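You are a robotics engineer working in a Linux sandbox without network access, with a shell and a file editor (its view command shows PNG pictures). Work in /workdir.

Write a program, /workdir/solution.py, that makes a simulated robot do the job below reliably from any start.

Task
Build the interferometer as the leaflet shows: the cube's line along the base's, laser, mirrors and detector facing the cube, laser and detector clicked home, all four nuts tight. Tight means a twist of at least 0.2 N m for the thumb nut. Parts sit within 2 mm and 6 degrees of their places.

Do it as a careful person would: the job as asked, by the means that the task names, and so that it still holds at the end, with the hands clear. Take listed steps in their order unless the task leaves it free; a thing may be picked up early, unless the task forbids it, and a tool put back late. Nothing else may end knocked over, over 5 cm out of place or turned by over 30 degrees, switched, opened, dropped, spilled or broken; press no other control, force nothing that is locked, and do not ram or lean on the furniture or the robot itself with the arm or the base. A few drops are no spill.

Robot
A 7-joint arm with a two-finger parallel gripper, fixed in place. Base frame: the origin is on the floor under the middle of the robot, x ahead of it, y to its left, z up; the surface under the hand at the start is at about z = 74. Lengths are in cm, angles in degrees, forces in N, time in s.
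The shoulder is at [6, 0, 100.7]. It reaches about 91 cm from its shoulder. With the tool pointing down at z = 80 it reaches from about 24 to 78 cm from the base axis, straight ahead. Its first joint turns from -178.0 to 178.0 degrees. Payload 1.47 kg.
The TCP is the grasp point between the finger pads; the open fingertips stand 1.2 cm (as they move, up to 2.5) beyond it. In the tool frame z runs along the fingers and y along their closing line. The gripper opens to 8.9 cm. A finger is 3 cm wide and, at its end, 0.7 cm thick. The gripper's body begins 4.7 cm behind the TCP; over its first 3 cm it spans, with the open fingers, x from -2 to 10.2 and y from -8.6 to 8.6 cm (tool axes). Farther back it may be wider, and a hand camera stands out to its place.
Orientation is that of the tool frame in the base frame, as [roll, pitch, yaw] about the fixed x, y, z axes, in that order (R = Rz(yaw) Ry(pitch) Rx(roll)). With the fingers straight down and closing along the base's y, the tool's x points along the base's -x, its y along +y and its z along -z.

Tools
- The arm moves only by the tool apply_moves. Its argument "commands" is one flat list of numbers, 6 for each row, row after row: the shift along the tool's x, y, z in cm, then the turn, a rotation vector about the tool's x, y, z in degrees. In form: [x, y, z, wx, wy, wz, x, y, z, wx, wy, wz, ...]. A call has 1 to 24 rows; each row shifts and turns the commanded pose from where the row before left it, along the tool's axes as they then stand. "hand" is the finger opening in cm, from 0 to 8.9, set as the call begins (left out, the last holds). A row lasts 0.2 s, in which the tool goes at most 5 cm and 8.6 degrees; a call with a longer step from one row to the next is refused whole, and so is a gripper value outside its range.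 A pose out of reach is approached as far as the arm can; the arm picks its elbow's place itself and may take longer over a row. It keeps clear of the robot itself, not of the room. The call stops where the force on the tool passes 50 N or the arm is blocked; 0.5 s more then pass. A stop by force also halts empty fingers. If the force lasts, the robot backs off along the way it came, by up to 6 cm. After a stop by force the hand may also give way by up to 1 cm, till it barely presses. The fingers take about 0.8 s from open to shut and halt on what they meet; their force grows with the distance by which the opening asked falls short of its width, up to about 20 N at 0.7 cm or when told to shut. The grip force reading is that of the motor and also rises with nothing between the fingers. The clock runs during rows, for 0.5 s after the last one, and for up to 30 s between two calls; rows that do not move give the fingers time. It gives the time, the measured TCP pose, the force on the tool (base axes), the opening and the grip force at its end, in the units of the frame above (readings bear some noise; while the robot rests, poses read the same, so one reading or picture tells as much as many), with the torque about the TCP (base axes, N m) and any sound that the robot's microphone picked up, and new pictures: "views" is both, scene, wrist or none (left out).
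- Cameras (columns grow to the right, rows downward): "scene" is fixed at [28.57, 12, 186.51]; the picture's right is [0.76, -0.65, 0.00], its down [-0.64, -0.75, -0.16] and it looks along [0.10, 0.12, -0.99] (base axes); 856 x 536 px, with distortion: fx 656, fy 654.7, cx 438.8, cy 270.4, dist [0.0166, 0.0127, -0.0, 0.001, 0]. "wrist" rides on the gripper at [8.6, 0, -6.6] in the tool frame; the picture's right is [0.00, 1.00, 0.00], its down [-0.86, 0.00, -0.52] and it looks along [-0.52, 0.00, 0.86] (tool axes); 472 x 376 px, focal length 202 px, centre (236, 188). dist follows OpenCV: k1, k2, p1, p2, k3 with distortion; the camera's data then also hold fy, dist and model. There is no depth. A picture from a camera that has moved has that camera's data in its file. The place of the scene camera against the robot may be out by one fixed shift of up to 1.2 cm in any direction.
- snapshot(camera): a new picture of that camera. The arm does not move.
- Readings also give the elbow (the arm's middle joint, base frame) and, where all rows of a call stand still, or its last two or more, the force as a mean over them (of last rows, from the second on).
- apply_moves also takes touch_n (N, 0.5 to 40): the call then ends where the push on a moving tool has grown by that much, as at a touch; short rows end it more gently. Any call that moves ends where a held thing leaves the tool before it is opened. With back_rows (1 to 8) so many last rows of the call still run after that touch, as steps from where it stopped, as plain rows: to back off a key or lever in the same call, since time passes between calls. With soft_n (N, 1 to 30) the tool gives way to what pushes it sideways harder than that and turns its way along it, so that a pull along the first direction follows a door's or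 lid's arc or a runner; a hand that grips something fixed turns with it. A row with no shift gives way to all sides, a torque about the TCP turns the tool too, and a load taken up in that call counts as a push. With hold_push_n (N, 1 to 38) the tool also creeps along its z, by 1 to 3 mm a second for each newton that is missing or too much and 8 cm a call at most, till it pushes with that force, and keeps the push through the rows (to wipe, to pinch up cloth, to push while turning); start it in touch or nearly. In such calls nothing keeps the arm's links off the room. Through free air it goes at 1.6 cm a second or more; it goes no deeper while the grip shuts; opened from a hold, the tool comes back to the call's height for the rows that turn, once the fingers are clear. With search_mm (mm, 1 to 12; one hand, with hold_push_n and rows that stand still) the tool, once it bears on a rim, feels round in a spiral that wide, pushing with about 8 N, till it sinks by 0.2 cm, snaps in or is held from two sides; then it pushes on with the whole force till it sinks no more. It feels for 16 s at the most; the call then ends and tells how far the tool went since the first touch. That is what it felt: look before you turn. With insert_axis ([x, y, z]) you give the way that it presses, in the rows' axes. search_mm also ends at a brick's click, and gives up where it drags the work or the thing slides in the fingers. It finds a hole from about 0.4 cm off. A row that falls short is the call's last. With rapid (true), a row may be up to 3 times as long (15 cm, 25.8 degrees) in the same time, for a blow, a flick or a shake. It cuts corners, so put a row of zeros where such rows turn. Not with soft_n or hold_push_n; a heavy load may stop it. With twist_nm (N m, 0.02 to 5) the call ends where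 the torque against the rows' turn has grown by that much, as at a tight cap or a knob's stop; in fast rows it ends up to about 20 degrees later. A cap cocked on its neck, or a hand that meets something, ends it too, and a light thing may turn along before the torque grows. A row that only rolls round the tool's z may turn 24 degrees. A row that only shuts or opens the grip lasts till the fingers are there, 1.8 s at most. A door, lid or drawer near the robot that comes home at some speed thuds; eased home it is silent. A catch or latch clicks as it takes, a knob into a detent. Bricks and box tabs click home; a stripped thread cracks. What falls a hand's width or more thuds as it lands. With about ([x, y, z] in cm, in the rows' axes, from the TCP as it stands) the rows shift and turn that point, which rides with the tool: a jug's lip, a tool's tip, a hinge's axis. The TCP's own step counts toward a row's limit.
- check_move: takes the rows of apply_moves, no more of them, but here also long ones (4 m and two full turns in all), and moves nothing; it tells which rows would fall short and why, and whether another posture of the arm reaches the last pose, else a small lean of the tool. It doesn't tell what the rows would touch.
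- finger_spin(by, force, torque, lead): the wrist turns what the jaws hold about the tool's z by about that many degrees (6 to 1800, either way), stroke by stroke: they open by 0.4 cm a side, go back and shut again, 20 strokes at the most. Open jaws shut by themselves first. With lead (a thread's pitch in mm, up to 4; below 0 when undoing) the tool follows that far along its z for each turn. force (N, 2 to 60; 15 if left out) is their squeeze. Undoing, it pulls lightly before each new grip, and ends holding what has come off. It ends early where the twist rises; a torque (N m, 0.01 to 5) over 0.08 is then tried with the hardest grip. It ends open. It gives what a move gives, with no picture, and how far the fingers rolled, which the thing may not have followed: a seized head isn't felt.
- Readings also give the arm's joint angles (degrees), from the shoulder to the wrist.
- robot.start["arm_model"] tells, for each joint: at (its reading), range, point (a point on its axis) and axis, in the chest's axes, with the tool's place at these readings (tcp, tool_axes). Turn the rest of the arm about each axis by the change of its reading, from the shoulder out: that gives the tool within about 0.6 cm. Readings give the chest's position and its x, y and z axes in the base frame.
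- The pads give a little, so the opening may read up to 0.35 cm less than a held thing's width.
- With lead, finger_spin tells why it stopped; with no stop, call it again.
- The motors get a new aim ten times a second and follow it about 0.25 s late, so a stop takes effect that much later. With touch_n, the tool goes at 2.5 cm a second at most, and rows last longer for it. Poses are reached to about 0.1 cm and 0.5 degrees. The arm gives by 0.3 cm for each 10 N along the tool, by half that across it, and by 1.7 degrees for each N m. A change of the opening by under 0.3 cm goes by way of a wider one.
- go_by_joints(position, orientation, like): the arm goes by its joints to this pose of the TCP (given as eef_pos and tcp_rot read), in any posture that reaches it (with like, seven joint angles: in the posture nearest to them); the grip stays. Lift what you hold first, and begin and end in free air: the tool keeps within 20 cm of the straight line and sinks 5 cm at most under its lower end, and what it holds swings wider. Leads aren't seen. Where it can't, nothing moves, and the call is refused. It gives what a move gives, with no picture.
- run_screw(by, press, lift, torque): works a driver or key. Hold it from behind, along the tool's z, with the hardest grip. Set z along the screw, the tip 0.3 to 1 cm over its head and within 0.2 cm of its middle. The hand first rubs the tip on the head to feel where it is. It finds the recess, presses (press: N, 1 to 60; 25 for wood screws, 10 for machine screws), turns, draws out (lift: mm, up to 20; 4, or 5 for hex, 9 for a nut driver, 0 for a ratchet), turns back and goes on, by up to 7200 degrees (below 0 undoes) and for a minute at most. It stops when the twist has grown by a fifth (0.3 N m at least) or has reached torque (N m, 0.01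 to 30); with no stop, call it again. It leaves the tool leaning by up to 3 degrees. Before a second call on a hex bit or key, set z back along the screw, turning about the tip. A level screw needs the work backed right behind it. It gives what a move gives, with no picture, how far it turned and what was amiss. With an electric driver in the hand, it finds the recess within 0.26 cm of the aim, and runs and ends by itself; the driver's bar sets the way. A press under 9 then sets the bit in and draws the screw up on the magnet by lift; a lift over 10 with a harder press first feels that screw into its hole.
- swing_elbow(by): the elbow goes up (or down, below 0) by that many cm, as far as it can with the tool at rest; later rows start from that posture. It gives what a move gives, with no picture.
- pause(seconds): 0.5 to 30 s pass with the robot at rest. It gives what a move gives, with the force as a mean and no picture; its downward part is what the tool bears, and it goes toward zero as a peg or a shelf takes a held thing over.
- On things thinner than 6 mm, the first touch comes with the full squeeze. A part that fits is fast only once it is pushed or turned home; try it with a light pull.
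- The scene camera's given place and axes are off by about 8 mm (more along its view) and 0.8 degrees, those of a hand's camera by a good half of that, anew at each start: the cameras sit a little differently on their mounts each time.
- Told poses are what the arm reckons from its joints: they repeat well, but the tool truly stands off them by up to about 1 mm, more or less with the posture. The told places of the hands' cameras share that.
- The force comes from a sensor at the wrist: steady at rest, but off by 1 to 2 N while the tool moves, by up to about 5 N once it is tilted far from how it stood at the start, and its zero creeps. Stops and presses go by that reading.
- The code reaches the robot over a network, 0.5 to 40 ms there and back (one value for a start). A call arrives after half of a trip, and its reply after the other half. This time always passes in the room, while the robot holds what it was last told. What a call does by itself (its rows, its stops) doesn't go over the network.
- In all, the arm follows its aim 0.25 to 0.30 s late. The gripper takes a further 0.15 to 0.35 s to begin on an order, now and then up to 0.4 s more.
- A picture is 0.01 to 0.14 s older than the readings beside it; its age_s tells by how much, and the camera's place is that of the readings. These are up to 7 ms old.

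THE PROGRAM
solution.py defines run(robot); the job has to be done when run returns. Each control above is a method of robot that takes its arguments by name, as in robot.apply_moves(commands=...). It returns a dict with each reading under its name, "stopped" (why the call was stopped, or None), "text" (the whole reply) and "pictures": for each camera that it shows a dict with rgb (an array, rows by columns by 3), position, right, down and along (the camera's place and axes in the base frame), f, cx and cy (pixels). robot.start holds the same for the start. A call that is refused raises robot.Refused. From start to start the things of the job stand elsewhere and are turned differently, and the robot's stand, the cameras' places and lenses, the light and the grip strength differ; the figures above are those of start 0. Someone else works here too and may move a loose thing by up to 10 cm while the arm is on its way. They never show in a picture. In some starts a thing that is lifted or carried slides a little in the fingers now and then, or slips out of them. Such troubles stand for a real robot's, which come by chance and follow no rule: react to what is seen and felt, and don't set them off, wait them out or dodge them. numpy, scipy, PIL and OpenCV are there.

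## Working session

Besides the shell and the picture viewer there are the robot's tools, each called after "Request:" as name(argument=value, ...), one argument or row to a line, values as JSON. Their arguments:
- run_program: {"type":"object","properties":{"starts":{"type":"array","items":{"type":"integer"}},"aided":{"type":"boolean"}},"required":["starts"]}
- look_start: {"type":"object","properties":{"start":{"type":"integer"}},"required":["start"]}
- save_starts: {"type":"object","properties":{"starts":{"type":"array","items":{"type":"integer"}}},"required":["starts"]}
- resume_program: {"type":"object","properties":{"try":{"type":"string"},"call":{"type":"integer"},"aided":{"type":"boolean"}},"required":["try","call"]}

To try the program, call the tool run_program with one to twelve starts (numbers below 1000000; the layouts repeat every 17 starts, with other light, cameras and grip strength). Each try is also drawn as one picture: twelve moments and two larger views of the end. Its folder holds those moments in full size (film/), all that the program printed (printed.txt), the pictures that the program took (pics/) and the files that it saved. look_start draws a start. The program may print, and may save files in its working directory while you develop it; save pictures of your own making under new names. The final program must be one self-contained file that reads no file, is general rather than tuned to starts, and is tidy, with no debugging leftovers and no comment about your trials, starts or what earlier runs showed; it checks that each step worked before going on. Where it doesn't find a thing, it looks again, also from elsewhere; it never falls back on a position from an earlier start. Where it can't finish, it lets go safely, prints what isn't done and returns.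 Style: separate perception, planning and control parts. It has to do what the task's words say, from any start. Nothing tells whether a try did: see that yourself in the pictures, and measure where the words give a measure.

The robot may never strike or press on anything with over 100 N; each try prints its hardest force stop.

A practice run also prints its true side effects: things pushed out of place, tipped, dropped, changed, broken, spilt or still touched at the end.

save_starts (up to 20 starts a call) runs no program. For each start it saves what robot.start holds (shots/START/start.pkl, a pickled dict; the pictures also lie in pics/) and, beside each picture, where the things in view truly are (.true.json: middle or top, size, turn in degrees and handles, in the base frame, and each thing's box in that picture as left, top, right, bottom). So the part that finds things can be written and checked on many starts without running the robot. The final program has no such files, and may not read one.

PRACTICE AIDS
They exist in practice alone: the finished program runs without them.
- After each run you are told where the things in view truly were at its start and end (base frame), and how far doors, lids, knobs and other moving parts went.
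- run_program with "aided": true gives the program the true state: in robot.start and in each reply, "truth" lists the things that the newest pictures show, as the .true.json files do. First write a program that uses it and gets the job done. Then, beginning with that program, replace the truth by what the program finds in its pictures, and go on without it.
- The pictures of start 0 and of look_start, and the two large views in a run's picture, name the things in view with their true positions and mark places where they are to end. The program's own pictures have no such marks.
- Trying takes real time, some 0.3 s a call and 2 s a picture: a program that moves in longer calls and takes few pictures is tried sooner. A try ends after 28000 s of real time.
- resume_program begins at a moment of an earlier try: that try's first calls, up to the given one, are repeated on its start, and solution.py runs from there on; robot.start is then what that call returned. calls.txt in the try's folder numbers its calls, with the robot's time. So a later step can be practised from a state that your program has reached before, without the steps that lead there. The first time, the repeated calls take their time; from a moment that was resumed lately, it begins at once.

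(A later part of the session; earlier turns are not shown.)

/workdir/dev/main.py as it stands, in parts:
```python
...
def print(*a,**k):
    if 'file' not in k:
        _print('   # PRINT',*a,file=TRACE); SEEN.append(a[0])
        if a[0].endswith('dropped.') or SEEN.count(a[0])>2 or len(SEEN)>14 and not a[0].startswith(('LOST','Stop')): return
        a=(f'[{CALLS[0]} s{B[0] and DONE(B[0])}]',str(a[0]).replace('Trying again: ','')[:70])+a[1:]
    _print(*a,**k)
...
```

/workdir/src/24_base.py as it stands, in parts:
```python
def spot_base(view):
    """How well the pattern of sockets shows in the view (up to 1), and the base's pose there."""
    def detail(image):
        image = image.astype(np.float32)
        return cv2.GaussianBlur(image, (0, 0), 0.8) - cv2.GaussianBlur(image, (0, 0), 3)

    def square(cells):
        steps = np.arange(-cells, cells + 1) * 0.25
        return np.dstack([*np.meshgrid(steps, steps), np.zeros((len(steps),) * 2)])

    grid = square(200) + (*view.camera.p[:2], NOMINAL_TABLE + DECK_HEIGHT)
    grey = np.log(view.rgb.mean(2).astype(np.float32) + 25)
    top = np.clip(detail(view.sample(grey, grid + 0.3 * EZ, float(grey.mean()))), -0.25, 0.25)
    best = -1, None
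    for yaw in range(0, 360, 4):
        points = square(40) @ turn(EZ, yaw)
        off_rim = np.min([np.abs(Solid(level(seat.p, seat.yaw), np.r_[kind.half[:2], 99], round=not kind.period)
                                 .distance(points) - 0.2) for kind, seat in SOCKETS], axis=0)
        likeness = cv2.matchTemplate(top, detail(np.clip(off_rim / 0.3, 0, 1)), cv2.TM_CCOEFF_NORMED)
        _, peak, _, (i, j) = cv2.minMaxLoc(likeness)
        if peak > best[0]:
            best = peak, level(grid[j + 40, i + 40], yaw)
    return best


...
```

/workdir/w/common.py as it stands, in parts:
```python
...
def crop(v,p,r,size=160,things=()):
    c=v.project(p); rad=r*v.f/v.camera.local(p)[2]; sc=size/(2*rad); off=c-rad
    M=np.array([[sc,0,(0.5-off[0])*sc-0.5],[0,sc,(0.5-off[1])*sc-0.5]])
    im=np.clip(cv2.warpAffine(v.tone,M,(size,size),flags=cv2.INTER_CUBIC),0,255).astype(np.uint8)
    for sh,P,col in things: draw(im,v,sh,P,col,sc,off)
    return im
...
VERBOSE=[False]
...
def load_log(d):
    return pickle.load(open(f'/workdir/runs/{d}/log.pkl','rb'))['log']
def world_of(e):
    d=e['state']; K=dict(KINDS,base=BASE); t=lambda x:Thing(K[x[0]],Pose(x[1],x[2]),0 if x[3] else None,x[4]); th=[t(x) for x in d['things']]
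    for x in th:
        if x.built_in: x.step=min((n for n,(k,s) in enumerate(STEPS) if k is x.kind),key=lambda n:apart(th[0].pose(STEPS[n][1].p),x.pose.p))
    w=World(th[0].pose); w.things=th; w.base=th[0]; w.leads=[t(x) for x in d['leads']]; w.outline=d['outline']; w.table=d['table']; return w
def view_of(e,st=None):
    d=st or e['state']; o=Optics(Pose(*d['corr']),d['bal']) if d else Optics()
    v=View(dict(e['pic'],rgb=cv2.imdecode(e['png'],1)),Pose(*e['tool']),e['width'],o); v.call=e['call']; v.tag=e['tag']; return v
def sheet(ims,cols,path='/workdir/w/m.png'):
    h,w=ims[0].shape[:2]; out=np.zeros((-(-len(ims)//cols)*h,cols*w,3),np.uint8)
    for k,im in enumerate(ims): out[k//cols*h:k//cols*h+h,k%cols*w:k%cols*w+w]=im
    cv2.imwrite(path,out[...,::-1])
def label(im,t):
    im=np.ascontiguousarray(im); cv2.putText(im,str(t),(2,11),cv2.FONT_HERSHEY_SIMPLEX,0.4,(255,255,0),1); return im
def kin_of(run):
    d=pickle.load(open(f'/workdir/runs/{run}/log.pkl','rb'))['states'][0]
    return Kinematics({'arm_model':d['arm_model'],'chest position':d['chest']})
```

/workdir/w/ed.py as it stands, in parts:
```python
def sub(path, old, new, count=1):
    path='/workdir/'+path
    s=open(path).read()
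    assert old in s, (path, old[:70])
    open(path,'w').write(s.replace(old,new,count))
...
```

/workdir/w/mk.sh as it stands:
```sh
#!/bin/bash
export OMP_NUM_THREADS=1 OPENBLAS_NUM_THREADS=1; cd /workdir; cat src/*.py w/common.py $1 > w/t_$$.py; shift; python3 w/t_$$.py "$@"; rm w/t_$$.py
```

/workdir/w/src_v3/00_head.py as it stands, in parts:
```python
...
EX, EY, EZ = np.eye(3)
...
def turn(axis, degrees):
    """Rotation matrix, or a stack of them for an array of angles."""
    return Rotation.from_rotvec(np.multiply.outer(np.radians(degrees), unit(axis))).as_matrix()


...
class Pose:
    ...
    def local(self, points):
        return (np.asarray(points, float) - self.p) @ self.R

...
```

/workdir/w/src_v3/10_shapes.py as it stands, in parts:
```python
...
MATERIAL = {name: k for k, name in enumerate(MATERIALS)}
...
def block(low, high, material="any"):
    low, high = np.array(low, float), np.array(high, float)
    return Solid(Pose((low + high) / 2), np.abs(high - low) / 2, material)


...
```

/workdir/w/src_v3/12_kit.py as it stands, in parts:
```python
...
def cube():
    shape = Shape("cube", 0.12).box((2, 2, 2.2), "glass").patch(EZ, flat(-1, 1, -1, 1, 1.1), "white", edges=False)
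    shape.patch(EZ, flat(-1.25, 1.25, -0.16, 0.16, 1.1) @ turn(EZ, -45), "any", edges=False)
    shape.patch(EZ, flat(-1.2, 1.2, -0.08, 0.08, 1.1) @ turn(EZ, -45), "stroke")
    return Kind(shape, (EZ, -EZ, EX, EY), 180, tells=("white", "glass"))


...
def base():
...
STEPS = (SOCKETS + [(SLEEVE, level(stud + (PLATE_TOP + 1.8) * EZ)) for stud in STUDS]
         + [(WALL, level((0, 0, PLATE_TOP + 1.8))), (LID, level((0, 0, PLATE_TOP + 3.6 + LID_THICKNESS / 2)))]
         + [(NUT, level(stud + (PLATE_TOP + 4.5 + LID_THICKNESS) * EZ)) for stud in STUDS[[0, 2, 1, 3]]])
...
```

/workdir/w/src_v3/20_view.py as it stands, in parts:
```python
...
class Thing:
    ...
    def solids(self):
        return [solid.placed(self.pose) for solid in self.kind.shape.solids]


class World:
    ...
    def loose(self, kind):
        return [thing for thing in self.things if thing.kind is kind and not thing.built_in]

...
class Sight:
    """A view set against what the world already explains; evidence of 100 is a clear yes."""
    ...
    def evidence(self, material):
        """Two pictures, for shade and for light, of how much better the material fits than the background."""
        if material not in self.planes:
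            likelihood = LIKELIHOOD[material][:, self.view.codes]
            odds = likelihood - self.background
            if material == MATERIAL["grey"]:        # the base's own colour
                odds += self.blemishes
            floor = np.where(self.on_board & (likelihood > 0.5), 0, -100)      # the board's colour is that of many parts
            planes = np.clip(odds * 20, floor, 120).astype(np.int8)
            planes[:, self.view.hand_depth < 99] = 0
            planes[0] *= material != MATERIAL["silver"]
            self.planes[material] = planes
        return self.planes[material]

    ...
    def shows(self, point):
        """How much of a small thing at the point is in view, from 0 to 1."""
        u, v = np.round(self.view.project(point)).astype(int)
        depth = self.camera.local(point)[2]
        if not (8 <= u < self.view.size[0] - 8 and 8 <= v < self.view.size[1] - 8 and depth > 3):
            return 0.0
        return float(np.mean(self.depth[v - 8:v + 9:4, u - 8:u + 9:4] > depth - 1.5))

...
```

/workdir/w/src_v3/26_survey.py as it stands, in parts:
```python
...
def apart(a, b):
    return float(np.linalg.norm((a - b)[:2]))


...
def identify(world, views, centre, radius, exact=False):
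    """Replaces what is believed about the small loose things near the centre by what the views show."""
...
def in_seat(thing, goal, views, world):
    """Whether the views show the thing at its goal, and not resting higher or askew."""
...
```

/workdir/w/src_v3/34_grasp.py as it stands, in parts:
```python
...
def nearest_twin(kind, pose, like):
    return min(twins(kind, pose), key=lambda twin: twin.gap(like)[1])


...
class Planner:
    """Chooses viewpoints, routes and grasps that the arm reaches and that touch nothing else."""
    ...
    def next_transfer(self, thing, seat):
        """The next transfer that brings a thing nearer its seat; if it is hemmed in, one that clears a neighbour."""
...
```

```bash
cd /workdir && sed -i 's/for yaw in range(0, 360, 4):/for yaw in range(0, 360, 3):/' src/24_base.py && sed -n 88,200p runs/020_start128/trace.txt | grep -v "swing_to\|look<look" | cut -c1-200; cat dev/exp_drop2.py
```

```text
60 120 glide<move<lift {'touch_n': 7} 5 [39.47, 32.8, 79.77] e [0.04, 0.0, -0.01] [0.1, 0.1, -0.2] F [0.4, 0.3, -0.4] [-0.05, 0.05, 0.0] w 2.0 J4 129 
61 121 glide<move<travel  3 [39.43, 32.77, 83.97] e [-0.04, -0.03, 0.04] [-0.1, -0.0, -0.0] F [0.1, -0.1, -0.5] [0.01, 0.02, 0.0] w 2.0 J4 127 
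63 123 glide<along<travel  2 [46.49, 27.28, 86.47] e [-0.01, -0.06, -0.03] [0.0, -0.1, -0.2] F [-0.1, 0.1, -0.6] [-0.01, -0.01, 0.0] w 2.0 J4 122 
   # !drop cube [-6.  1.  8.]
64 124 glide<along<travel {'hand': 4.0} 4 [52.35, 20.46, 86.47] e [-0.02, -0.0, 0.0] [-0.0, -0.1, -0.0] F [0.6, 0.2, -0.1] [-0.03, 0.07, 0.01] w 4.0 J4 117 
65 126 set_hand<along<travel {'hand': 0.0} 1 [52.35, 20.42, 86.45] e [-0.02, -0.04, -0.02] [0.0, 0.0, 0.0] F [0.22, 0.1, -0.28] [-0.01, 0.05, 0.0] w 0.0 J4 117 
   # PRINT Trying again: dropped.
66 126 set_hand<set_aside<recover {'hand': 0.0} 1 [52.35, 20.42, 86.46] e [-0.02, -0.04, -0.01] [0.0, 0.0, 0.0] F [0.23, 0.04, -0.28] [0.0, 0.03, 0.0] w 0.0 J4 117 
67 127 glide<note_fall<set_aside  1 [52.3, 20.41, 87.45] e [-0.05, -0.01, -0.01] [0.0, 0.0, 0.0] F [0.2, 0.0, -0.4] [0.01, 0.03, 0.0] w 0.0 J4 117 
68 129 set_hand<travel<look_from {'hand': 8.8} 1 [52.31, 20.42, 87.47] e [-0.04, 0.0, 0.01] [0.0, 0.0, 0.0] F [0.24, -0.07, -0.29] [0.05, 0.03, 0.01] w 8.83 J4 117 
   # base [ 0.02 -0.   -0.  ] 0.06 e0.84
   # ==== step 0 cube t 132 real 254
   # match cartridge [-2.88  3.33  0.99] t174 q0.52 e0.41 w3.66 ['sleeve 2.46', 'cube 1.87'] False
   # match sleeve [ 4.71 -1.75  0.6 ] t90 q0.14 e0.29 w0.69 [] False
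   # match sleeve [ 4.89 -4.47  0.66] t81 q0.16 e0.25 w0.82 [] False
   # match cartridge [5.16 2.16 1.1 ] t90 q0.07 e0.27 w0.38 ['cartridge 0.36'] False
   # match sleeve [  2.58 -11.92   0.  ] t0 q0.83 e0.77 w6.41 ['cartridge 2.71', 'cube 1.25'] False
   # match cartridge [-2.82  3.31  1.1 ] t90 q0.59 e0.40 w4.16 ['sleeve 3.17', 'sleeve 2.76', 'cube 1.65'] False
   # match sleeve [ 4.84 -4.55  0.8 ] t90 q0.16 e0.31 w0.89 ['sleeve 0.89', 'sleeve 0.87'] False
   # match sleeve [-5.51 -2.45  0.8 ] t90 q0.13 e0.30 w0.85 [] False
   # match sleeve [ 3.75 -2.31  0.8 ] t90 q0.13 e0.35 w0.67 ['cartridge 0.33'] False
   # match cartridge [-7.76 -2.12  1.1 ] t90 q0.08 e0.23 w0.62 [] False
   # match cartridge [5.55 2.64 1.1 ] t90 q0.10 e0.33 w0.55 ['sleeve 0.54', 'cartridge 0.24'] False
   # match cartridge [ 3.33 -4.46  1.1 ] t90 q0.09 e0.42 w0.54 [] False
   # match sleeve [ 9.33 -5.52  0.4 ] t90 q0.08 e0.24 w0.47 ['cartridge 0.22'] False
   # match sleeve [8.94 0.08 0.8 ] t90 q0.08 e0.26 w0.43 [] False
   # match sleeve [4.   1.24 0.8 ] t90 q0.08 e0.34 w0.43 [] False
   # match sleeve [10.78 -6.56 -1.  ] t90 q0.04 e0.54 w0.27 [] False
   # match cartridge [-32.31  -1.07  -0.51] t0 q0.88 e0.47 w5.98 [] False
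89 170 glide<move<travel  2 [26.81, 44.01, 83.92] e [0.0, -0.03, -0.01] [-0.0, 0.0, -0.0] F [-0.1, 0.3, -0.3] [-0.05, -0.01, 0.0] w 8.83 J4 123 
91 174 glide<move<travel {'touch_n': 10} 1 [50.81, 26.76, 82.51] e [0.04, -0.01, -0.02] [-0.1, 0.0, -0.1] F [0.3, 0.3, -0.1] [-0.04, 0.04, 0.01] w 8.83 J4 115 
   # match cartridge [-2.9   3.26  0.99] t174 q0.55 e0.41 w3.23 ['sleeve 2.24', 'cube 1.63'] False
   # match sleeve [-3.42 -1.93  0.8 ] t90 q0.07 e0.25 w0.38 ['cartridge 0.26'] False
   # match sleeve [3.92 1.03 0.8 ] t90 q0.04 e0.37 w0.25 [] False
97 186 glide<move<travel  1 [50.73, 26.78, 83.9] e [-0.04, -0.02, -0.03] [0.0, 0.0, -0.0] F [0.3, 0.1, -0.1] [-0.02, 0.05, 0.0] w 8.83 J4 115 
99 190 glide<move<travel {'touch_n': 10} 3 [32.94, 34.79, 80.69] e [-0.03, 0.03, -0.04] [0.1, 0.1, 0.1] F [0.1, 0.3, -0.2] [-0.05, 0.02, 0.01] w 8.83 J4 134 
   # match lens [-21.33  -3.5   -1.4 ] t90 q0.86 e0.74 w7.56 [] False
105 202 glide<move<travel  2 [33.04, 34.77, 83.98] e [0.01, 0.01, 0.05] [0.0, 0.0, 0.0] F [0.4, 0.1, -0.4] [-0.02, 0.07, 0.01] w 8.83 J4 134 
108 208 glide<move<travel {'touch_n': 10} 3 [55.88, -12.92, 80.7] e [0.01, -0.04, -0.03] [-0.1, 0.1, -0.1] F [0.0, 0.0, -0.5] [-0.01, 0.0, 0.0] w 8.83 J4 117 
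   # match sleeve [ 27.98 -21.17   0.02] t0 q0.90 e0.73 w5.76 [] False
114 218 glide<move<travel  2 [55.9, -12.89, 83.94] e [0.02, -0.01, 0.01] [-0.0, 0.0, 0.0] F [0.1, 0.1, -0.3] [-0.02, 0.01, 0.0] w 8.83 J4 116 
116 222 glide<move<travel {'touch_n': 10} 3 [43.69, 10.96, 80.69] e [0.0, 0.0, -0.04] [0.1, 0.0, 0.0] F [0.2, 0.0, -0.3] [-0.01, 0.03, 0.0] w 8.83 J4 144 
   # match laser [ -1.77 -15.92  -0.47] t0 q0.82 e0.60 w10.43 [] False
   # match nut [  7.73 -16.07  -0.89] t0 q1.07 e0.56 w9.04 [] False
   # match sleeve [  2.53 -11.85   0.02] t0 q0.95 e0.68 w5.96 [] False
122 234 glide<move<travel  2 [43.73, 10.92, 83.93] e [0.02, -0.01, 0.0] [-0.0, -0.0, 0.0] F [0.1, 0.0, -0.1] [0.0, 0.02, -0.01] w 8.83 J4 143 
125 240 glide<move<travel {'touch_n': 10} 2 [75.57, -17.72, 81.56] e [-0.06, 0.03, -0.03] [-0.0, 0.0, -0.3] F [0.4, 0.4, -0.2] [-0.07, 0.05, -0.02] w 8.83 J4 71 
   # match sleeve [ 47.04 -10.15   0.03] t0 q0.91 e0.75 w5.67 [] False
   # PRINT The cube is not where it was thought to be; looking over the bench again.

def EXPERIMENT(b):
    rnd=np.random.default_rng(int(abs(b.world.base.pose.p[0]*1e4)))
    plan=set(map(int,rnd.choice(10,3,replace=False)))|{int(rnd.integers(10,14)),int(rnd.integers(17,20))}; along0=Arm.swing_along; next0=Planner.next_transfer; flips=[int(rnd.integers(1,3))]
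    def along(s,path,end):
        st=DONE(b)
        if s.held and s.held.final and st in plan:
            plan.discard(st); pts=np.array([s.kinematics.forward(q)[0].p for q in path]); d=np.linalg.norm((pts-pts[-1])[:,:2],axis=1)
            k=max(1,int(np.argmin(np.abs(d-rnd.uniform(6,26)))))
            along0(s,path[:k+1],s.kinematics.forward(path[k])[0]); s.glide(s.tool.raised(2.5)); debug('!drop',s.held.thing.kind.name,b.world.base.pose.local((s.tool@s.held.grasp.tool.inv()).p).round(0))
            s.glide(s.tool.shifted(9*unit((pts[-1]-pts[k])*(1,1,0))),3,hand=min(s.width+2,8.8)); s.set_hand(0); raise Trouble('dropped')
        return along0(s,path,end)
    def nxt(s,thing,seat):
        if thing.kind is NUT and flips[0]:
            real=thing.pose; thing.pose=real@Pose(R=turn(EX,180)); t=s.tipping(thing)
            if t: flips[0]-=1; debug('!flip',round(real.tilt)); return t
            t=s.shifting(thing,s.handy_places(thing,seat)); thing.pose=real
            if t:
                F=Pose(R=turn(EX,180)); t.grasp.tool=F@t.grasp.tool; t.origin=real; g=t.goal@F; t.goal=Pose(np.r_[g.p[:2],b.world.table+NUT.rest_height(g.R)],g.R); return t
            flips[0]=0
        return next0(s,thing,seat)
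    Arm.swing_along=along; Planner.next_transfer=nxt; b.build()
```

```bash
cd /workdir && cat > w/a1.py <<'E'
ims=[]
for run,pt,calls in (('020_start128',(50.8,26.9,76.9),(70,98)),('020_start135',(49.1,38.6,77.1),None)):
    L=load_log(run); pt=np.array(pt)
    if calls is None:
        c0=[int(l.split()[0]) for l in open(f'runs/{run}/trace.txt') if 'note_fall' in l][-1]; calls=(c0,c0+60); print(calls)
    V=[view_of(e) for e in L if calls[0]<=e['call']<=calls[1]]
    V=[v for v in V if Sight(v,world_of([e for e in L if e['call']==v.call][0])).shows(pt)>0.3][:7]
    ims+=[label(crop(v,pt,3.5,220),v.call) for v in V]+[np.zeros((220,220,3),np.uint8)]*(7-len(V))
sheet(ims,7)
E
w/mk.sh w/a1.py; grep -n "PRINT\|!\|==== step" runs/020_start135/trace.txt | cut -c1-200 | head -30
```

```text
(171, 231)
62:   # ==== step 0 cube t 65 real 183
110:   # ==== step 1 mirror t 139 real 244
162:   # ==== step 2 mirror t 200 real 316
202:   # ==== step 2 mirror t 258 real 367
232:   # !drop mirror [-3.  6. 11.]
235:   # PRINT Trying again: dropped.
242:   # ==== step 2 mirror t 306 real 405
308:   # PRINT The mirror is not where it was thought to be; looking over the bench again.
379:   # PRINT The mirror is not where it was thought to be; looking over the bench again.
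454:   # PRINT The mirror is not where it was thought to be; looking over the bench again.
511:   # PRINT LOST the mirror was not found
```

View /workdir/w/m.png

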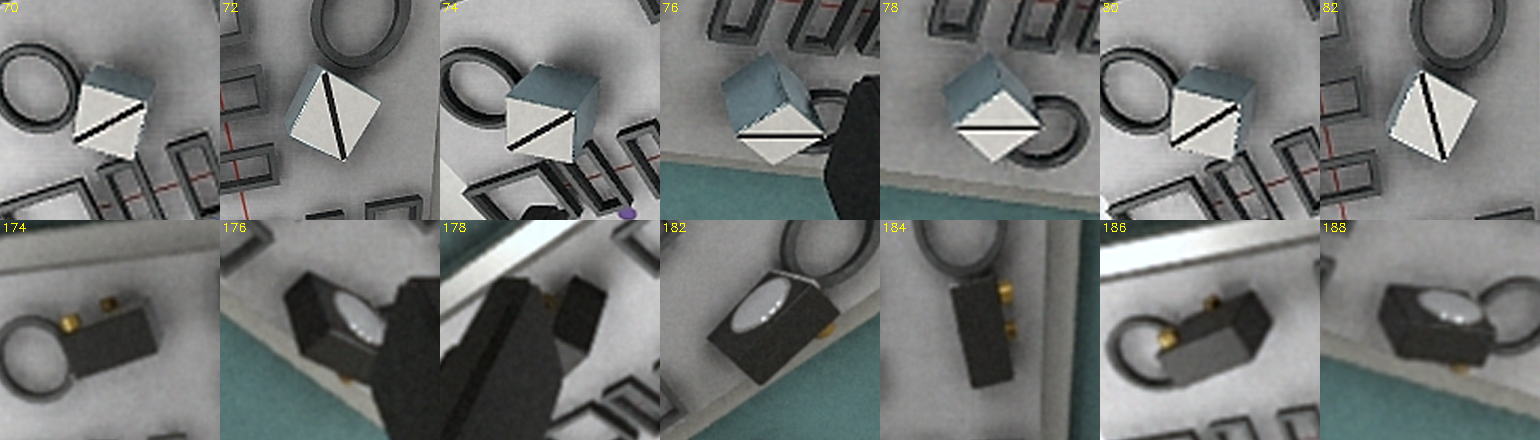

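```bash
cd /workdir && sed -n 232,310p runs/020_start135/trace.txt | grep -v "swing_to\|look<look\|glide" | cut -c1-150 | head -40; cat w/t_survey.py
```

```text
   # !drop mirror [-3.  6. 11.]
169 300 set_hand<along<travel {'hand': 0.0} 1 [54.98, 32.67, 88.41] e [-0.04, 0.05, -0.02] [-0.0, 0.0, 0.0] F [0.31, 0.24, -0.15] [-0.06, 0.04, 0.0] w
   # PRINT Trying again: dropped.
170 301 set_hand<set_aside<recover {'hand': 0.0} 1 [54.98, 32.67, 88.41] e [-0.04, 0.05, -0.02] [-0.0, 0.0, 0.0] F [0.34, 0.25, -0.13] [-0.03, 0.1, 0.
172 304 set_hand<travel<look_from {'hand': 8.8} 1 [55.04, 32.68, 89.42] e [0.06, 0.01, 0.01] [-0.0, -0.0, -0.1] F [0.26, 0.1, -0.26] [0.01, 0.06, 0.0]
   # base [0.04 0.04 0.  ] -0.05 e0.77
   # ==== step 2 mirror t 306 real 405
   # match cartridge [2.69 0.42 1.62] t96 q0.53 e0.41 w3.62 ['sleeve 2.93'] True
   # match sleeve [ 2.74 -0.2   1.92] t13 q0.52 e0.29 w1.94 ['cartridge 0.55'] True
   # match sleeve [5.07 0.33 0.38] t88 q0.28 e0.36 w1.58 ['cartridge 0.76'] False
   # match nut [ 0.43 12.94 -0.9 ] t0 q1.06 e0.62 w11.56 ['laser 3.06', 'cartridge 2.02', 'wave plate 1.49', 'detector 0.24'] False
   # match cartridge [2.57 0.03 1.3 ] t180 q0.55 e0.43 w3.52 ['sleeve 2.17', 'mirror 0.99'] True
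   # match sleeve [5.04 1.4  0.8 ] t90 q0.39 e0.33 w2.15 ['cartridge 1.49', 'cartridge 1.48'] False
   # match cartridge [-1.17  3.83  1.1 ] t90 q0.22 e0.24 w1.29 ['sleeve 1.28'] False
   # match sleeve [ 5.18 -4.22  0.8 ] t90 q0.18 e0.26 w1.17 ['sleeve 1.11', 'sleeve 0.73', 'cartridge 0.60'] False
   # match sleeve [ 9.26 -0.34  0.4 ] t90 q0.18 e0.25 w0.98 [] False
   # match sleeve [ 0.47 -0.14  0.8 ] t90 q0.15 e0.26 w0.89 [] False
   # match sleeve [-2.59 -0.66  0.8 ] t90 q0.11 e0.27 w0.77 ['cartridge 0.76'] False
   # match sleeve [-3.93  6.77  0.8 ] t90 q0.09 e0.37 w0.71 ['cartridge 0.23'] False
   # match laser [-42.68 -10.37  -0.  ] t19 q0.88 e0.58 w9.60 ['nut 3.72'] False
   # match cartridge [ 2.54 -0.06  0.98] t180 q0.43 e0.45 w2.61 ['sleeve 1.84'] True
   # match cartridge [5.17 2.12 0.71] t114 q0.17 e0.28 w0.88 [] False
   # match sleeve [ 4.99 -4.36  0.56] t81 q0.16 e0.24 w0.82 [] False
   # match cartridge [ 6.29 -0.27  1.3 ] t180 q0.07 e0.23 w0.38 ['sleeve 0.14'] False
   # match cartridge [ -6.49 -19.6   -0.57] t3 q1.03 e0.55 w7.53 [] False
   # match filter [-14.79  -7.    -0.38] t0 q0.64 e0.53 w3.66 [] False
   # match sleeve [-10.54  -6.71   1.4 ] t0 q0.05 e0.21 w0.23 [] False
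   # PRINT The mirror is not where it was thought to be; looking over the bench again.
# survey regression: for each truth thing: S=in things, L<rank>=only a lead, MISSING; plus false things
for s in map(int,sys.argv[1:]):
    T=truth_world(s); V,W=load_world(s); t0=time.time()
    W.things=[t for t in T.things if t.kind not in SMALL_KINDS]
    identify(W,V['survey'],W.base.pose.p,np.inf); out=[]
    for t in T.things:
        if t.kind in SMALL_KINDS and not any(apart(o.pose.p,t.pose.p)<1.5 for o in W.loose(t.kind)):
            r=[k for k,o in enumerate(W.ranked(t.kind,W.base.pose.p)) if apart(o.pose.p,t.pose.p)<2]
            out.append(f"{t.kind.name[:4]}:{'L%d'%r[0] if r else 'MISSING'}@{W.support(t.pose.p)-W.table:.1f}")
    S=None
    for t in T.things:
        if t.kind in SMALL_KINDS and W.support(t.pose.p)-W.table>0.7:
            out+=[f'({t.kind.name[:4]} {o.weight:.1f})' for o in W.loose(t.kind) if apart(o.pose.p,t.pose.p)<1.5]
    false=[f'{o.kind.name[:4]}{o.weight:.1f}' for o in W.things if o.kind in SMALL_KINDS and not any(apart(o.pose.p,t.pose.p)<1.5 for t in T.loose(o.kind))]
    print(s,round(time.time()-t0),' '.join(out),'| false',' '.join(false),flush=True)
```

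```bash
cd /workdir && PYTHONPATH=w python3 - <<'E'
from ed import *
sub('src/20_view.py','''            odds = likelihood - self.background
            if material == MATERIAL["grey"]:        # the base's own colour
                odds += self.blemishes
''','''            odds = likelihood - self.background + self.blemishes
''')
sub('src/12_kit.py','''0.08, 1.1) @ turn(EZ, -45), "stroke")
''','''0.08, 1.1) @ turn(EZ, -45), "stroke")
    shape.solids.append(block((-0.99, -0.99, 1), (0.99, 0.99, 1.101), "white"))
''')
E
cat > w/a1.py <<'E'
VERBOSE[0]=True
for run,pt,groups in (('020_start128',(50.8,26.9,76.9),[(71,77,6.5,1),(77,83,14,0)]),('020_start135',(49.1,38.6,77.1),[(175,181,6.5,1),(181,187,14,0)])):
    L=load_log(run); pt=np.array(pt)
    print([(e['call'],e['tag'][-14:]) for e in L if groups[0][0]-3<e['call']<groups[-1][1]+5])
    for a,b,r,ex in groups:
        E=[e for e in L if a<e['call']<=b]; W=world_of(E[-1]); V=[view_of(e) for e in E]; print(run,[v.call for v in V],'true',W.base.pose.local(pt))
        identify(W,V,pt,r,bool(ex))
E
w/mk.sh w/a1.py | cut -c1-150
```

```text
[(70, '_round<recover'), (72, '_round<inspect'), (74, '_round<inspect'), (76, '_round<inspect'), (78, 'd<search_round'), (80, 'd<search_round'), (82, 
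020_start128 [72, 74, 76] true [-3.13  3.48  1.17]
match cube [-3.11  3.39  1.13] t0 q0.60 e0.71 w5.87 ['cartridge 3.61'] False
match sleeve [-3.19  3.28  1.16] t90 q0.38 e0.34 w2.48 [] True
match cartridge [-6.43  2.33  1.1 ] t90 q0.08 e0.28 w0.78 [] False
match sleeve [-2.   -2.19  0.8 ] t90 q0.04 e0.25 w0.22 [] False
020_start128 [78, 80, 82] true [-3.13  3.48  1.17]
match cube [-3.06  3.39  1.1 ] t0 q0.67 e0.80 w6.14 ['cartridge 4.22', 'sleeve 3.50', 'sleeve 2.66', 'cartridge 2.57'] False
match sleeve [ 3.47 -4.97  0.8 ] t90 q0.16 e0.38 w0.92 ['cartridge 0.61', 'cartridge 0.48'] False
match sleeve [4.91 1.57 0.8 ] t90 q0.15 e0.38 w0.82 ['sleeve 0.54', 'cartridge 0.48'] False
match sleeve [ 4.83 -1.68  0.8 ] t90 q0.15 e0.37 w0.82 ['cartridge 0.36'] False
match sleeve [-7.33 -2.64  0.8 ] t90 q0.09 e0.23 w0.64 ['cartridge 0.60'] False
match sleeve [-9.66 -5.49  0.4 ] t90 q0.05 e0.37 w0.60 [] False
match cartridge [-2.65 -1.97  1.1 ] t90 q0.09 e0.29 w0.54 ['cartridge 0.51'] False
match cartridge [ 5.09 -4.17  1.1 ] t90 q0.09 e0.26 w0.52 [] False
match sleeve [8.92 0.48 0.8 ] t90 q0.08 e0.31 w0.43 [] False
match sleeve [3.79 4.28 0.8 ] t90 q0.04 e0.34 w0.24 [] False
[(174, '_round<recover'), (176, '_round<inspect'), (178, '_round<inspect'), (182, '_round<inspect'), (184, 'd<search_round'), (186, 'd<search_round'),
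020_start135 [176, 178] true [-2.52  5.57  1.3 ]
match mirror [-2.59  5.33  1.27] t90 q0.30 e0.70 w3.50 [] False
match sleeve [-0.29  3.79  0.78] t68 q0.27 e0.37 w1.63 ['cartridge 1.18'] False
match sleeve [-6.39  7.12  0.4 ] t90 q0.04 e0.48 w0.35 [] False
match sleeve [-4.53 -1.96  0.8 ] t90 q0.03 e0.26 w0.22 [] False
020_start135 [182, 184, 186] true [-2.52  5.57  1.3 ]
match nut [ 0.42 12.95 -0.9 ] t0 q1.07 e0.59 w11.80 ['laser 2.85', 'wave plate 1.54', 'cartridge 1.27', 'detector 0.34', 'detector 0.27'] False
match mirror [-2.43  5.35  1.3 ] t90 q0.34 e0.66 w4.26 ['sleeve 0.98'] False
match sleeve [4.98 1.48 0.8 ] t90 q0.34 e0.33 w1.80 ['cartridge 1.40', 'cartridge 1.39', 'sleeve 0.90'] False
match sleeve [ 4.75 -4.59  0.8 ] t90 q0.17 e0.28 w1.43 ['cartridge 1.25', 'cartridge 0.87', 'sleeve 0.74'] False
match sleeve [ 8.52 -0.18  0.8 ] t90 q0.11 e0.23 w1.39 ['sleeve 0.58'] False
match sleeve [0.34 0.13 0.8 ] t90 q0.20 e0.26 w1.25 ['cartridge 1.05'] False
match cartridge [ 0.2  -1.83  1.1 ] t90 q0.15 e0.22 w1.12 [] False
match cartridge [-1.88  3.84  1.1 ] t90 q0.18 e0.12 w1.00 [] False
match sleeve [ 4.6  -1.56  0.8 ] t90 q0.18 e0.24 w0.96 ['cartridge 0.61'] False
match sleeve [-2.29 -1.21  0.8 ] t90 q0.09 e0.24 w0.70 [] False
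match cartridge [-7.71 -2.48  1.3 ] t0 q0.08 e0.00 w0.67 [] False
match cartridge [ 6.78 -0.17  1.3 ] t180 q0.07 e0.35 w0.47 [] True
match sleeve [-9.9  -4.21  0.4 ] t90 q0.05 e0.00 w0.24 [] False
```

```bash
cd /workdir && cat > w/t_seat.py <<'E'
# in_seat statistics: seated parts against empty sockets
import itertools
res={}
def debug(*a):
    if a[0]=='seated?': LAST[:]=[float(a[3].split('q')[-1]),max(map(float,a[4]))]
LAST=[]
for run in sys.argv[1:]:
    L=load_log(run)
    for n in range(1,len(L)-1):
        if 'is_seated' in L[n]['tag'] and 'is_seated' not in L[n-1]['tag'] and 'is_seated' in L[n+1]['tag']:
            W=world_of(L[n]); V=[view_of(e) for e in L[n:n+2]]; st=L[n]['state']['done']
            if st>9: continue
            k,s=STEPS[st]; g=W.base.pose@s; th=min(W.loose(k),key=lambda t:apart(t.pose.p,g.p))
            ok=in_seat(th,nearest_twin(k,g,th.pose),V,W); res.setdefault(('in',k.name),[]).append((sum(LAST),ok))
            for s2 in range(st+1,10):
                k,s=STEPS[s2]; g2=W.base.pose@s
                if apart(g.p,g2.p)<6:
                    ok=in_seat(Thing(k,g2),g2,V,W); res.setdefault(('out',k.name),[]).append((sum(LAST),ok))
for k,v in sorted(res.items()): print(k,len(v),'%.2f..%.2f'%(min(v)[0],max(v)[0]),'yes',sum(x[1] for x in v))
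E
w/mk.sh w/t_seat.py 018_start34 018_start39 018_start43 020_start120 020_start131 019_start113 &
cat > w/a1.py <<'E'
for run,pt,(a,b),st in (('020_start128',(50.8,26.9,76.9),(71,77),0),('020_start135',(49.1,38.6,77.1),(175,183),2)):
    L=load_log(run); pt=np.array(pt); E=[e for e in L if a<e['call']<=b]; W=world_of(E[-1]); V=[view_of(e) for e in E]
    identify(W,V,pt,6.5,True); k,s=STEPS[st]; th=min(W.loose(k),key=lambda t:apart(t.pose.p,pt)); P=Planner(kin_of(run),W)
    for _ in range(4):
        t0=time.time(); t=P.next_transfer(th,s); print(run,t.thing.kind.name,t.final,round(t.origin.tilt),'->',round(t.goal.tilt),'lean',round(180-(t.origin@t.grasp.tool).tilt),round(time.time()-t0)); t.thing.pose=t.goal
        if t.final: break
E
w/mk.sh w/a1.py; wait; grep -n "PRINT\|!" runs/020_start119/trace.txt | cut -c1-150
```

```text
('in', 'aperture') 6 1.52..1.84 yes 6
('in', 'cartridge') 6 0.76..0.97 yes 6
('in', 'cube') 6 0.84..0.96 yes 6
('in', 'detector') 6 1.31..1.48 yes 6
('in', 'filter') 6 1.52..1.64 yes 6
('in', 'laser') 6 1.62..1.72 yes 6
('in', 'lens') 6 1.43..1.56 yes 6
('in', 'mirror') 12 0.71..0.84 yes 12
('in', 'wave plate') 6 1.17..1.30 yes 6
('out', 'aperture') 12 -0.65..-0.53 yes 0
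('out', 'cartridge') 12 -0.22..-0.10 yes 0
('out', 'detector') 3 -0.42..-0.40 yes 0
('out', 'filter') 24 -0.60..-0.34 yes 0
('out', 'lens') 12 -0.67..-0.45 yes 0
('out', 'mirror') 12 -0.41..-0.09 yes 0
('out', 'wave plate') 24 -0.60..-0.32 yes 0
020_start128 cube False 0 -> 0 lean 0 176
020_start128 cube True 0 -> 0 lean 0 0
020_start135 mirror False 89 -> 90 lean 30 0
020_start135 mirror False 90 -> 0 lean 30 0
020_start135 mirror True 0 -> 0 lean 12 2
209:   # !drop mirror [ 2.  3. 11.]
212:   # PRINT Trying again: dropped.
551:   # !drop lens [-20.  -7.   9.]
554:   # PRINT Trying again: dropped.
994:   # !drop wave plate [-9.  1.  9.]
997:   # PRINT Trying again: dropped.
1288:   # !drop sleeve [19.  4. 10.]
1291:   # PRINT Trying again: dropped.
1571:   # !flip 0
1809:   # !drop nut [22. -4. 10.]
1812:   # PRINT Trying again: dropped.
1891:   # PRINT Trying again: a swing was broken off: the held thing left the tool; the commanded pose is now the measured one.
2016:   # PRINT The nut is not where it was thought to be; looking over the bench again.
2068:   # PRINT The nut is not where it was thought to be; looking over the bench again.
2101:   # PRINT The nut is not where it was thought to be; looking over the bench again.
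2139:   # PRINT LOST the nut was not found
```

```bash
cd /workdir && sed -n '1809,1935p' runs/020_start119/trace.txt | grep -v "swing_to.*J4 [0-9]* $\|look<look\|glide<move<travel\|set_hand<travel" | cut -c1-210 | head -70
```

```text
   # !drop nut [22. -4. 10.]
1288 2546 glide<along<travel {'hand': 4.49} 3 [55.05, 15.38, 87.32] e [-0.08, -0.04, -0.05] [0.0, 0.1, 0.1] F [1.0, 0.1, -0.5] [-0.03, 0.17, 0.01] w 4.48 J4 115 heard: thud
1289 2547 set_hand<along<travel {'hand': 0.0} 1 [55.14, 15.37, 87.33] e [0.01, -0.05, -0.04] [-0.0, -0.0, 0.0] F [0.99, -0.18, -0.16] [0.03, 0.16, 0.01] w 0.0 J4 114 
   # PRINT Trying again: dropped.
1290 2548 set_hand<set_aside<recover {'hand': 0.0} 1 [55.14, 15.37, 87.33] e [0.01, -0.05, -0.04] [-0.0, -0.0, 0.0] F [0.98, -0.18, -0.19] [-0.02, 0.19, 0.01] w 0.0 J4 114 
1291 2549 glide<note_fall<set_aside  1 [55.12, 15.39, 88.38] e [-0.02, 0.02, 0.05] [0.1, 0.1, -0.0] F [1.1, -0.1, -0.4] [0.0, 0.18, 0.01] w 0.0 J4 114 
   # base [0.02 0.04 0.  ] 0.02 e0.70
   # ==== step 18 nut t 2553 real 2484
   # match nut [18.96 -7.39 -0.67] t30 q0.87 e0.46 w6.31 [] False
   # match nut [19.   -7.49 -0.9 ] t0 q0.84 e0.52 w6.62 [] False
   # match nut [18.91 -7.53 -0.63] t132 q0.92 e0.52 w5.25 [] False
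   # plan nut False lean 0 t132 w2.5/3.5 m0.64 [ 1.78  0.22 -1.6 ]
   # last look [-0.16 -0.15 -0.  ] 5.4 q0.94 e0.61
1318 2608 glide<pick<carry_out {'touch_n': 5} 8 [58.63, 10.6, 77.54] e [0.02, -0.01, -0.08] [0.1, 0.0, 0.0] F [1.2, 0.1, -0.2] [-0.03, 0.18, 0.01] w 3.47 J4 113 
1319 2609 set_hand<pick<carry_out {'hand': 0.0} 1 [58.61, 10.61, 77.66] e [-0.0, -0.0, 0.04] [0.1, 0.0, 0.0] F [1.23, 0.03, -0.16] [0.02, 0.19, 0.01] w 2.49 J4 113 
   # closed 2.49 2.5 28.0 [1.3, 0.0, -0.3]
   # hand ['[0.15 0.   0.06] [ 0.01 -3.45 -0.  ] 0.63', '[ 0.4   0.   -0.13] [-0.27 -1.15 -0.62] 0.64']
1321 2612 glide<move<lift {'touch_n': 7} 5 [58.61, 10.59, 80.12] e [-0.0, -0.02, 0.0] [0.1, 0.0, 0.0] F [1.3, 0.0, -0.3] [-0.02, 0.2, 0.0] w 2.49 J4 112 
1326 2625 glide<put_down<carry_out {'touch_n': 3} 5 [6.65, 56.39, 78.19] e [0.01, 0.01, 0.07] [0.1, 0.2, -0.1] F [0.6, -0.3, -1.5] [0.12, 0.19, -0.02] w 2.49 J4 116 
1327 2628 glide<put_down<carry_out {'touch_n': 3} 21 [6.73, 56.41, 77.21] e [0.09, 0.03, 1.19] [0.2, 0.2, -0.1] F [0.9, -0.1, -0.5] [0.07, 0.18, 0.01] w 2.49 J4 116 stopped in row 13: the force on the tool chan
   # put down [0.08 0.02 0.19] [0.9, -0.1, -0.5] True
1328 2630 set_hand<let_go<put_down {'hand': 3.2} 1 [6.7, 56.32, 77.21] e [0.06, -0.06, 0.0] [0.1, 0.2, -0.1] F [0.72, -0.01, -0.99] [0.09, 0.18, 0.0] w 3.19 J4 116 
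1329 2631 glide<move<back_off  4 [7.78, 55.59, 78.72] e [-0.04, 0.01, 0.02] [-0.1, 0.0, 0.1] F [0.5, -0.2, -1.1] [0.11, 0.17, -0.03] w 3.19 J4 118 
1330 2632 glide<back_off<let_go  1 [8.94, 54.86, 80.14] e [0.01, 0.02, -0.04] [0.0, 0.0, 0.0] F [0.9, 0.1, -1.0] [0.07, 0.21, 0.02] w 3.19 J4 119 
   # ==== step 18 nut t 2632 real 2544
   # match nut [-23.28   4.43  -0.92] t0 q1.06 e0.58 w7.90 [] False
   # plan nut True lean 0 t0 w2.5/3.5 m0.94 [0.   0.   1.84]
   # last look [ 0.01  0.01 -0.  ] 1.2 q0.71 e0.56
1346 2658 glide<pick<carry_out {'touch_n': 5} 8 [37.18, 48.89, 76.71] e [0.03, 0.04, -0.01] [-0.1, -0.0, 0.2] F [1.3, 0.1, -0.3] [-0.02, 0.2, 0.02] w 3.53 J4 101 
1347 2660 set_hand<pick<carry_out {'hand': 0.0} 1 [37.17, 48.89, 76.71] e [0.02, 0.04, -0.01] [-0.1, -0.0, 0.2] F [1.26, 0.09, -0.22] [-0.01, 0.22, 0.02] w 2.49 J4 101 
   # closed 2.49 2.5 27.2 [1.2, 0.0, -0.3]
   # hand ['[-0.02  0.02 -0.04] [-0.02  1.04  0.  ] 0.46', '[ 0.3   0.01 -0.31] [-0.13  2.91  0.2 ] 0.44']
1349 2662 glide<move<lift {'touch_n': 7} 5 [37.16, 48.84, 79.21] e [0.01, -0.01, -0.01] [-0.1, -0.0, 0.2] F [1.2, 0.0, -0.7] [-0.01, 0.19, 0.01] w 2.49 J4 101 
1351 2665 swing_to<swing_along<along  0 [53.04, 16.3, 86.01] e [15.88, -32.54, 0.03] [0.2, 0.0, 0.5] F [1.2, 0.1, -0.4] [-0.03, 0.19, 0.01] w 0.0 J4 120 stopped: the held thing left the tool; the commanded pose
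   # PRINT Trying again: a swing was broken off: the held thing left the tool; the commanded pose is now the measured one.
1352 2666 set_hand<set_aside<recover {'hand': 0.0} 1 [53.04, 16.32, 86.02] e [0.0, 0.02, 0.01] [0.0, 0.0, 0.0] F [1.22, 0.02, -0.37] [-0.01, 0.17, 0.01] w 0.0 J4 120 
1353 2667 glide<note_fall<set_aside  1 [53.01, 16.33, 87.0] e [-0.03, 0.01, -0.02] [-0.0, 0.1, -0.0] F [1.4, 0.1, -0.5] [-0.04, 0.22, 0.01] w 0.0 J4 119 
   # base [-0.01  0.04  0.  ] 0.00 e0.73
   # ==== step 18 nut t 2672 real 2563
   # match nut [-0.94  0.19  4.95] t90 q0.55 e0.46 w2.80 [] True
   # match nut [-51.51 -12.22  -0.58] t90 q0.96 e0.59 w5.56 [] False
   # plan nut False lean 30 t90 w2.5/3.5 m0.09 [1.82 0.09 0.84]
   # last look [-0.02  0.01  0.  ] 5.4 q1.04 e0.55
1381 2717 glide<pick<carry_out {'touch_n': 5} 8 [4.7, 57.44, 77.08] e [0.01, 0.01, 0.03] [0.0, -0.2, -0.1] F [1.0, 0.1, -0.3] [-0.05, 0.07, -0.01] w 3.53 J4 76 
1382 2718 set_hand<pick<carry_out {'hand': 0.0} 1 [4.71, 57.44, 77.05] e [0.02, 0.01, -0.0] [0.0, -0.2, -0.1] F [1.06, -0.01, -0.38] [-0.05, 0.06, 0.0] w 2.49 J4 76 
   # closed 2.49 2.5 28.0 [1.0, 0.0, -0.6]
   # hand ['[ 0.06  0.   -0.09] [ 0.   -1.16  0.01] 0.48', '[ 0.11  0.01 -0.13] [-0.07 -0.75  0.09] 0.50']
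1384 2721 glide<move<lift {'touch_n': 7} 5 [4.65, 57.39, 79.5] e [-0.04, -0.04, -0.05] [0.0, -0.2, -0.1] F [1.0, 0.0, -1.1] [-0.07, 0.06, -0.01] w 2.49 J4 76 
```

```bash
cd /workdir && cat > w/a1.py <<'E'
L=load_log('020_start119'); E=[e for e in L if 1352<=e['call']<=1372]+L[-1:]
W=world_of(E[0]); pt=W.base.pose((0,0,4.5))
sheet([label(crop(view_of(e),pt,15,380),e['call']) for e in E[:8]],4)
E
w/mk.sh w/a1.py; sed -n '1935,2140p' runs/020_start119/trace.txt | grep "#" | cut -c1-150 | head -50
```

```text
   # put down [-0.01  0.02 -0.22] [-0.1, 1.2, -1.1] True
   # ==== step 18 nut t 2741 real 2604
   # match nut [-51.72 -12.21  -0.93] t0 q1.06 e0.61 w8.10 [] False
   # plan nut True lean 0 t0 w2.5/3.5 m0.94 [ 0.   -0.    1.84]
   # last look [-0.01  0.   -0.  ] 0.0 q1.05 e0.61
   # closed 2.49 2.5 27.9 [1.0, 0.1, 0.1]
   # hand ['[-0.01 -0.   -0.05] [-0.01 -0.84  0.  ] 0.50', '[ 0.12  0.01 -0.17] [0.   0.06 1.23] 0.49']
   # shift 0.02 d0.03 a2.0 e0.49
   # base [-0.02  0.01  0.  ] -0.01 e0.68
   # shift 0.02 d0.04 a2.0 e0.52
   # base [-0.04  0.    0.  ] -0.01 e0.69
   # nut lowered [-0.03  0.08  0.59]
   # spun [-0.02  0.07  0.33] 0.0 [34.8, 17.3, -16.0, 120.8, 7.1, 42.9, 160.0]
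   # spun [-0.01  0.08  0.24] 0.0 [33.7, 16.9, -14.7, 121.6, 6.3, 41.5, 161.0]
   # spun [-0.03  0.07  0.21] 0.27 [20.8, 16.5, -1.4, 121.5, 0.2, 41.6, -72.6]
   # base [-0.01 -0.01  0.  ] -0.03 e0.66
   # seated? nut [-0.05  0.03  0.02] t1.5 proud 0.02 q0.91 ['0.61', '0.61', '0.58', '0.26']
   # ==== step 19 nut t 2972 real 2817
   # match nut [-0.15 -0.06  6.05] t90 q0.85 e0.27 w3.22 [] False
   # PRINT The nut is not where it was thought to be; looking over the bench again.
   # match nut [ 0.2  -0.06  4.95] t90 q0.93 e0.46 w7.64 [] True
   # match nut [4.09 3.28 4.95] t90 q0.04 e0.50 w0.92 [] False
   # match nut [-0.2   0.07  5.89] t8 q0.66 e0.38 w3.65 [] True
   # match nut [-0.25  0.03  5.87] t7 q0.62 e0.44 w4.21 [] True
   # PRINT The nut is not where it was thought to be; looking over the bench again.
   # match nut [-0.61  0.4   4.95] t90 q0.52 e0.28 w3.74 [] True
   # match nut [-0.12  0.05  5.93] t12 q0.67 e0.36 w3.72 [] True
   # PRINT The nut is not where it was thought to be; looking over the bench again.
   # match nut [ 1.43 -0.52  4.95] t90 q0.91 e0.34 w6.25 [] False
   # PRINT LOST the nut was not found
```

View /workdir/w/m.png

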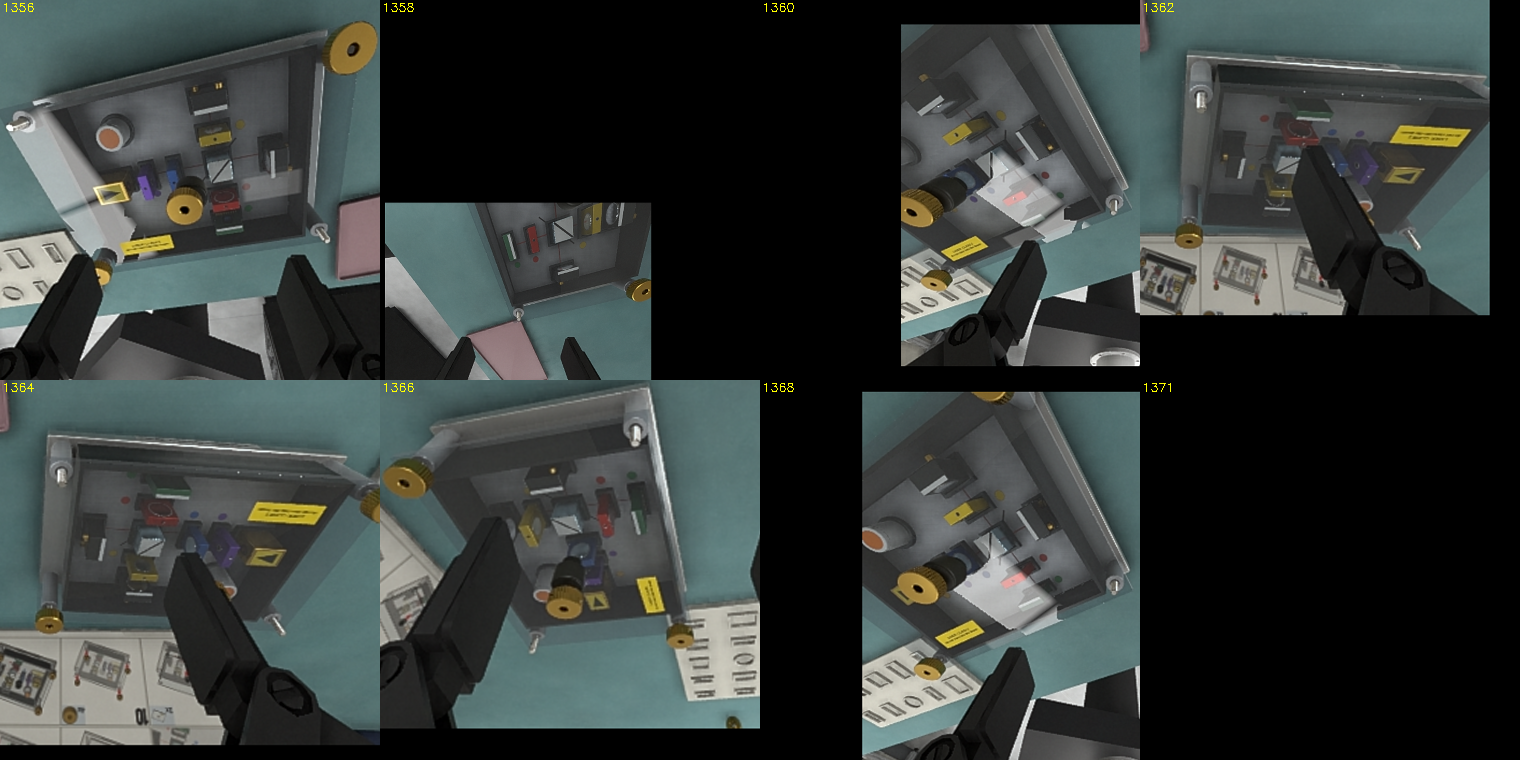

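```bash
cd /workdir && for r in runs/013_* runs/015_* runs/018_* runs/019_* runs/020_*; do awk -v r=${r#runs/} '/==== step/{st=$4" "$5} /^[0-9]+ /{last=$1" "$3} /left the tool/&&/^[0-9]/{print r, "s"st, $1,$3, "LEFT"} /PRINT.*(slid|slipped)/{print r,"s"st,last,$5,$6,$7,$8,$9,$10} /# sunk/{print r,"s"st,last,"sunk",substr($3,1,4)}' $r/trace.txt; done | cut -c1-120; echo; sed -n '/PRINT/p' runs/020_start121/trace.txt | cut -c1-140 | head
```

```text
013_start21 s1 mirror 84 swing_to<swing_along<travel LEFT
013_start22 s7 cartridge 396 swing_to<swing_along<travel LEFT
013_start22 s10 sleeve 630 swing_to<swing_along<travel LEFT
013_start22 s14 wall 857 swing_to<swing_along<travel LEFT
015_start38 s9 wave 536 swing_to<swing_along<travel LEFT
018_start44 s6 aperture 301 swing_to<swing_along<travel LEFT
018_start44 s14 wall 617 swing_to<swing_along<travel LEFT
018_start46 s15 lid 676 glide<move<travel LEFT
018_start48 s14 wall 620 look<look<check_grip the wall has slid in the
018_start57 s3 detector 268 swing_to<swing_along<travel LEFT
018_start57 s10 sleeve 610 swing_to<swing_along<travel LEFT
018_start57 s18 nut 935 glide<move<lift LEFT
019_start107 s3 detector 165 look<look<check_grip sunk 0.26
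019_start107 s4 laser 203 look<look<check_grip sunk 0.25
019_start107 s4 laser 206 look<look<check_grip sunk 0.52
019_start107 s9 wave 642 swing_to<swing_along<along LEFT
019_start107 s12 sleeve 924 look<look<check_grip sunk 0.29
019_start109 s2 mirror 144 look<look<check_grip sunk 0.27
019_start112 s2 mirror 136 look<look<check_grip sunk 0.22
019_start112 s10 sleeve 443 set_hand<set_aside<recover LEFT
019_start112 s10 sleeve 513 swing_to<swing_along<along LEFT
020_start119 s2 mirror 304 look<look<check_grip sunk 0.37
020_start119 s11 sleeve 900 look<look<check_grip sunk 0.42
020_start119 s18 nut 1351 swing_to<swing_along<along LEFT
020_start120 s1 mirror 95 swing_to<swing_along<along LEFT
020_start120 s15 lid 1063 glide<move<travel LEFT
020_start120 s19 nut 1364 swing_to<swing_along<along LEFT
020_start121 s7 cartridge 405 swing_to<swing_along<along LEFT
020_start122 s16 nut 1103 look<look<check_grip the nut has slid in the
020_start122 s17 nut 1178 set_hand<set_aside<recover LEFT
020_start123 s0 cube 65 look<look<check_grip sunk 0.24
020_start123 s1 mirror 161 set_hand<set_aside<recover LEFT
020_start123 s2 mirror 406 look<look<check_grip the mirror has slid in the
020_start123 s3 detector 538 look<look<check_grip the detector has slid in the
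020_start125 s1 mirror 229 look<look<check_grip sunk 0.27

   # PRINT Trying again: dropped.
   # PRINT Trying again: a swing was broken off: the held thing left the tool; the commanded pose is now the measured one.
   # PRINT The cartridge is not where it was thought to be; looking over the bench again.
   # PRINT Trying again: dropped.
   # PRINT Trying again: dropped.
   # PRINT Trying again: no way to take hold of the wave plate.
   # PRINT Trying again: no way to take hold of the wave plate.
   # PRINT Trying again: no way to take hold of the wave plate.
   # PRINT Trying again: no way to take hold of the wave plate.
   # PRINT Trying again: no way to take hold of the wave plate.
```

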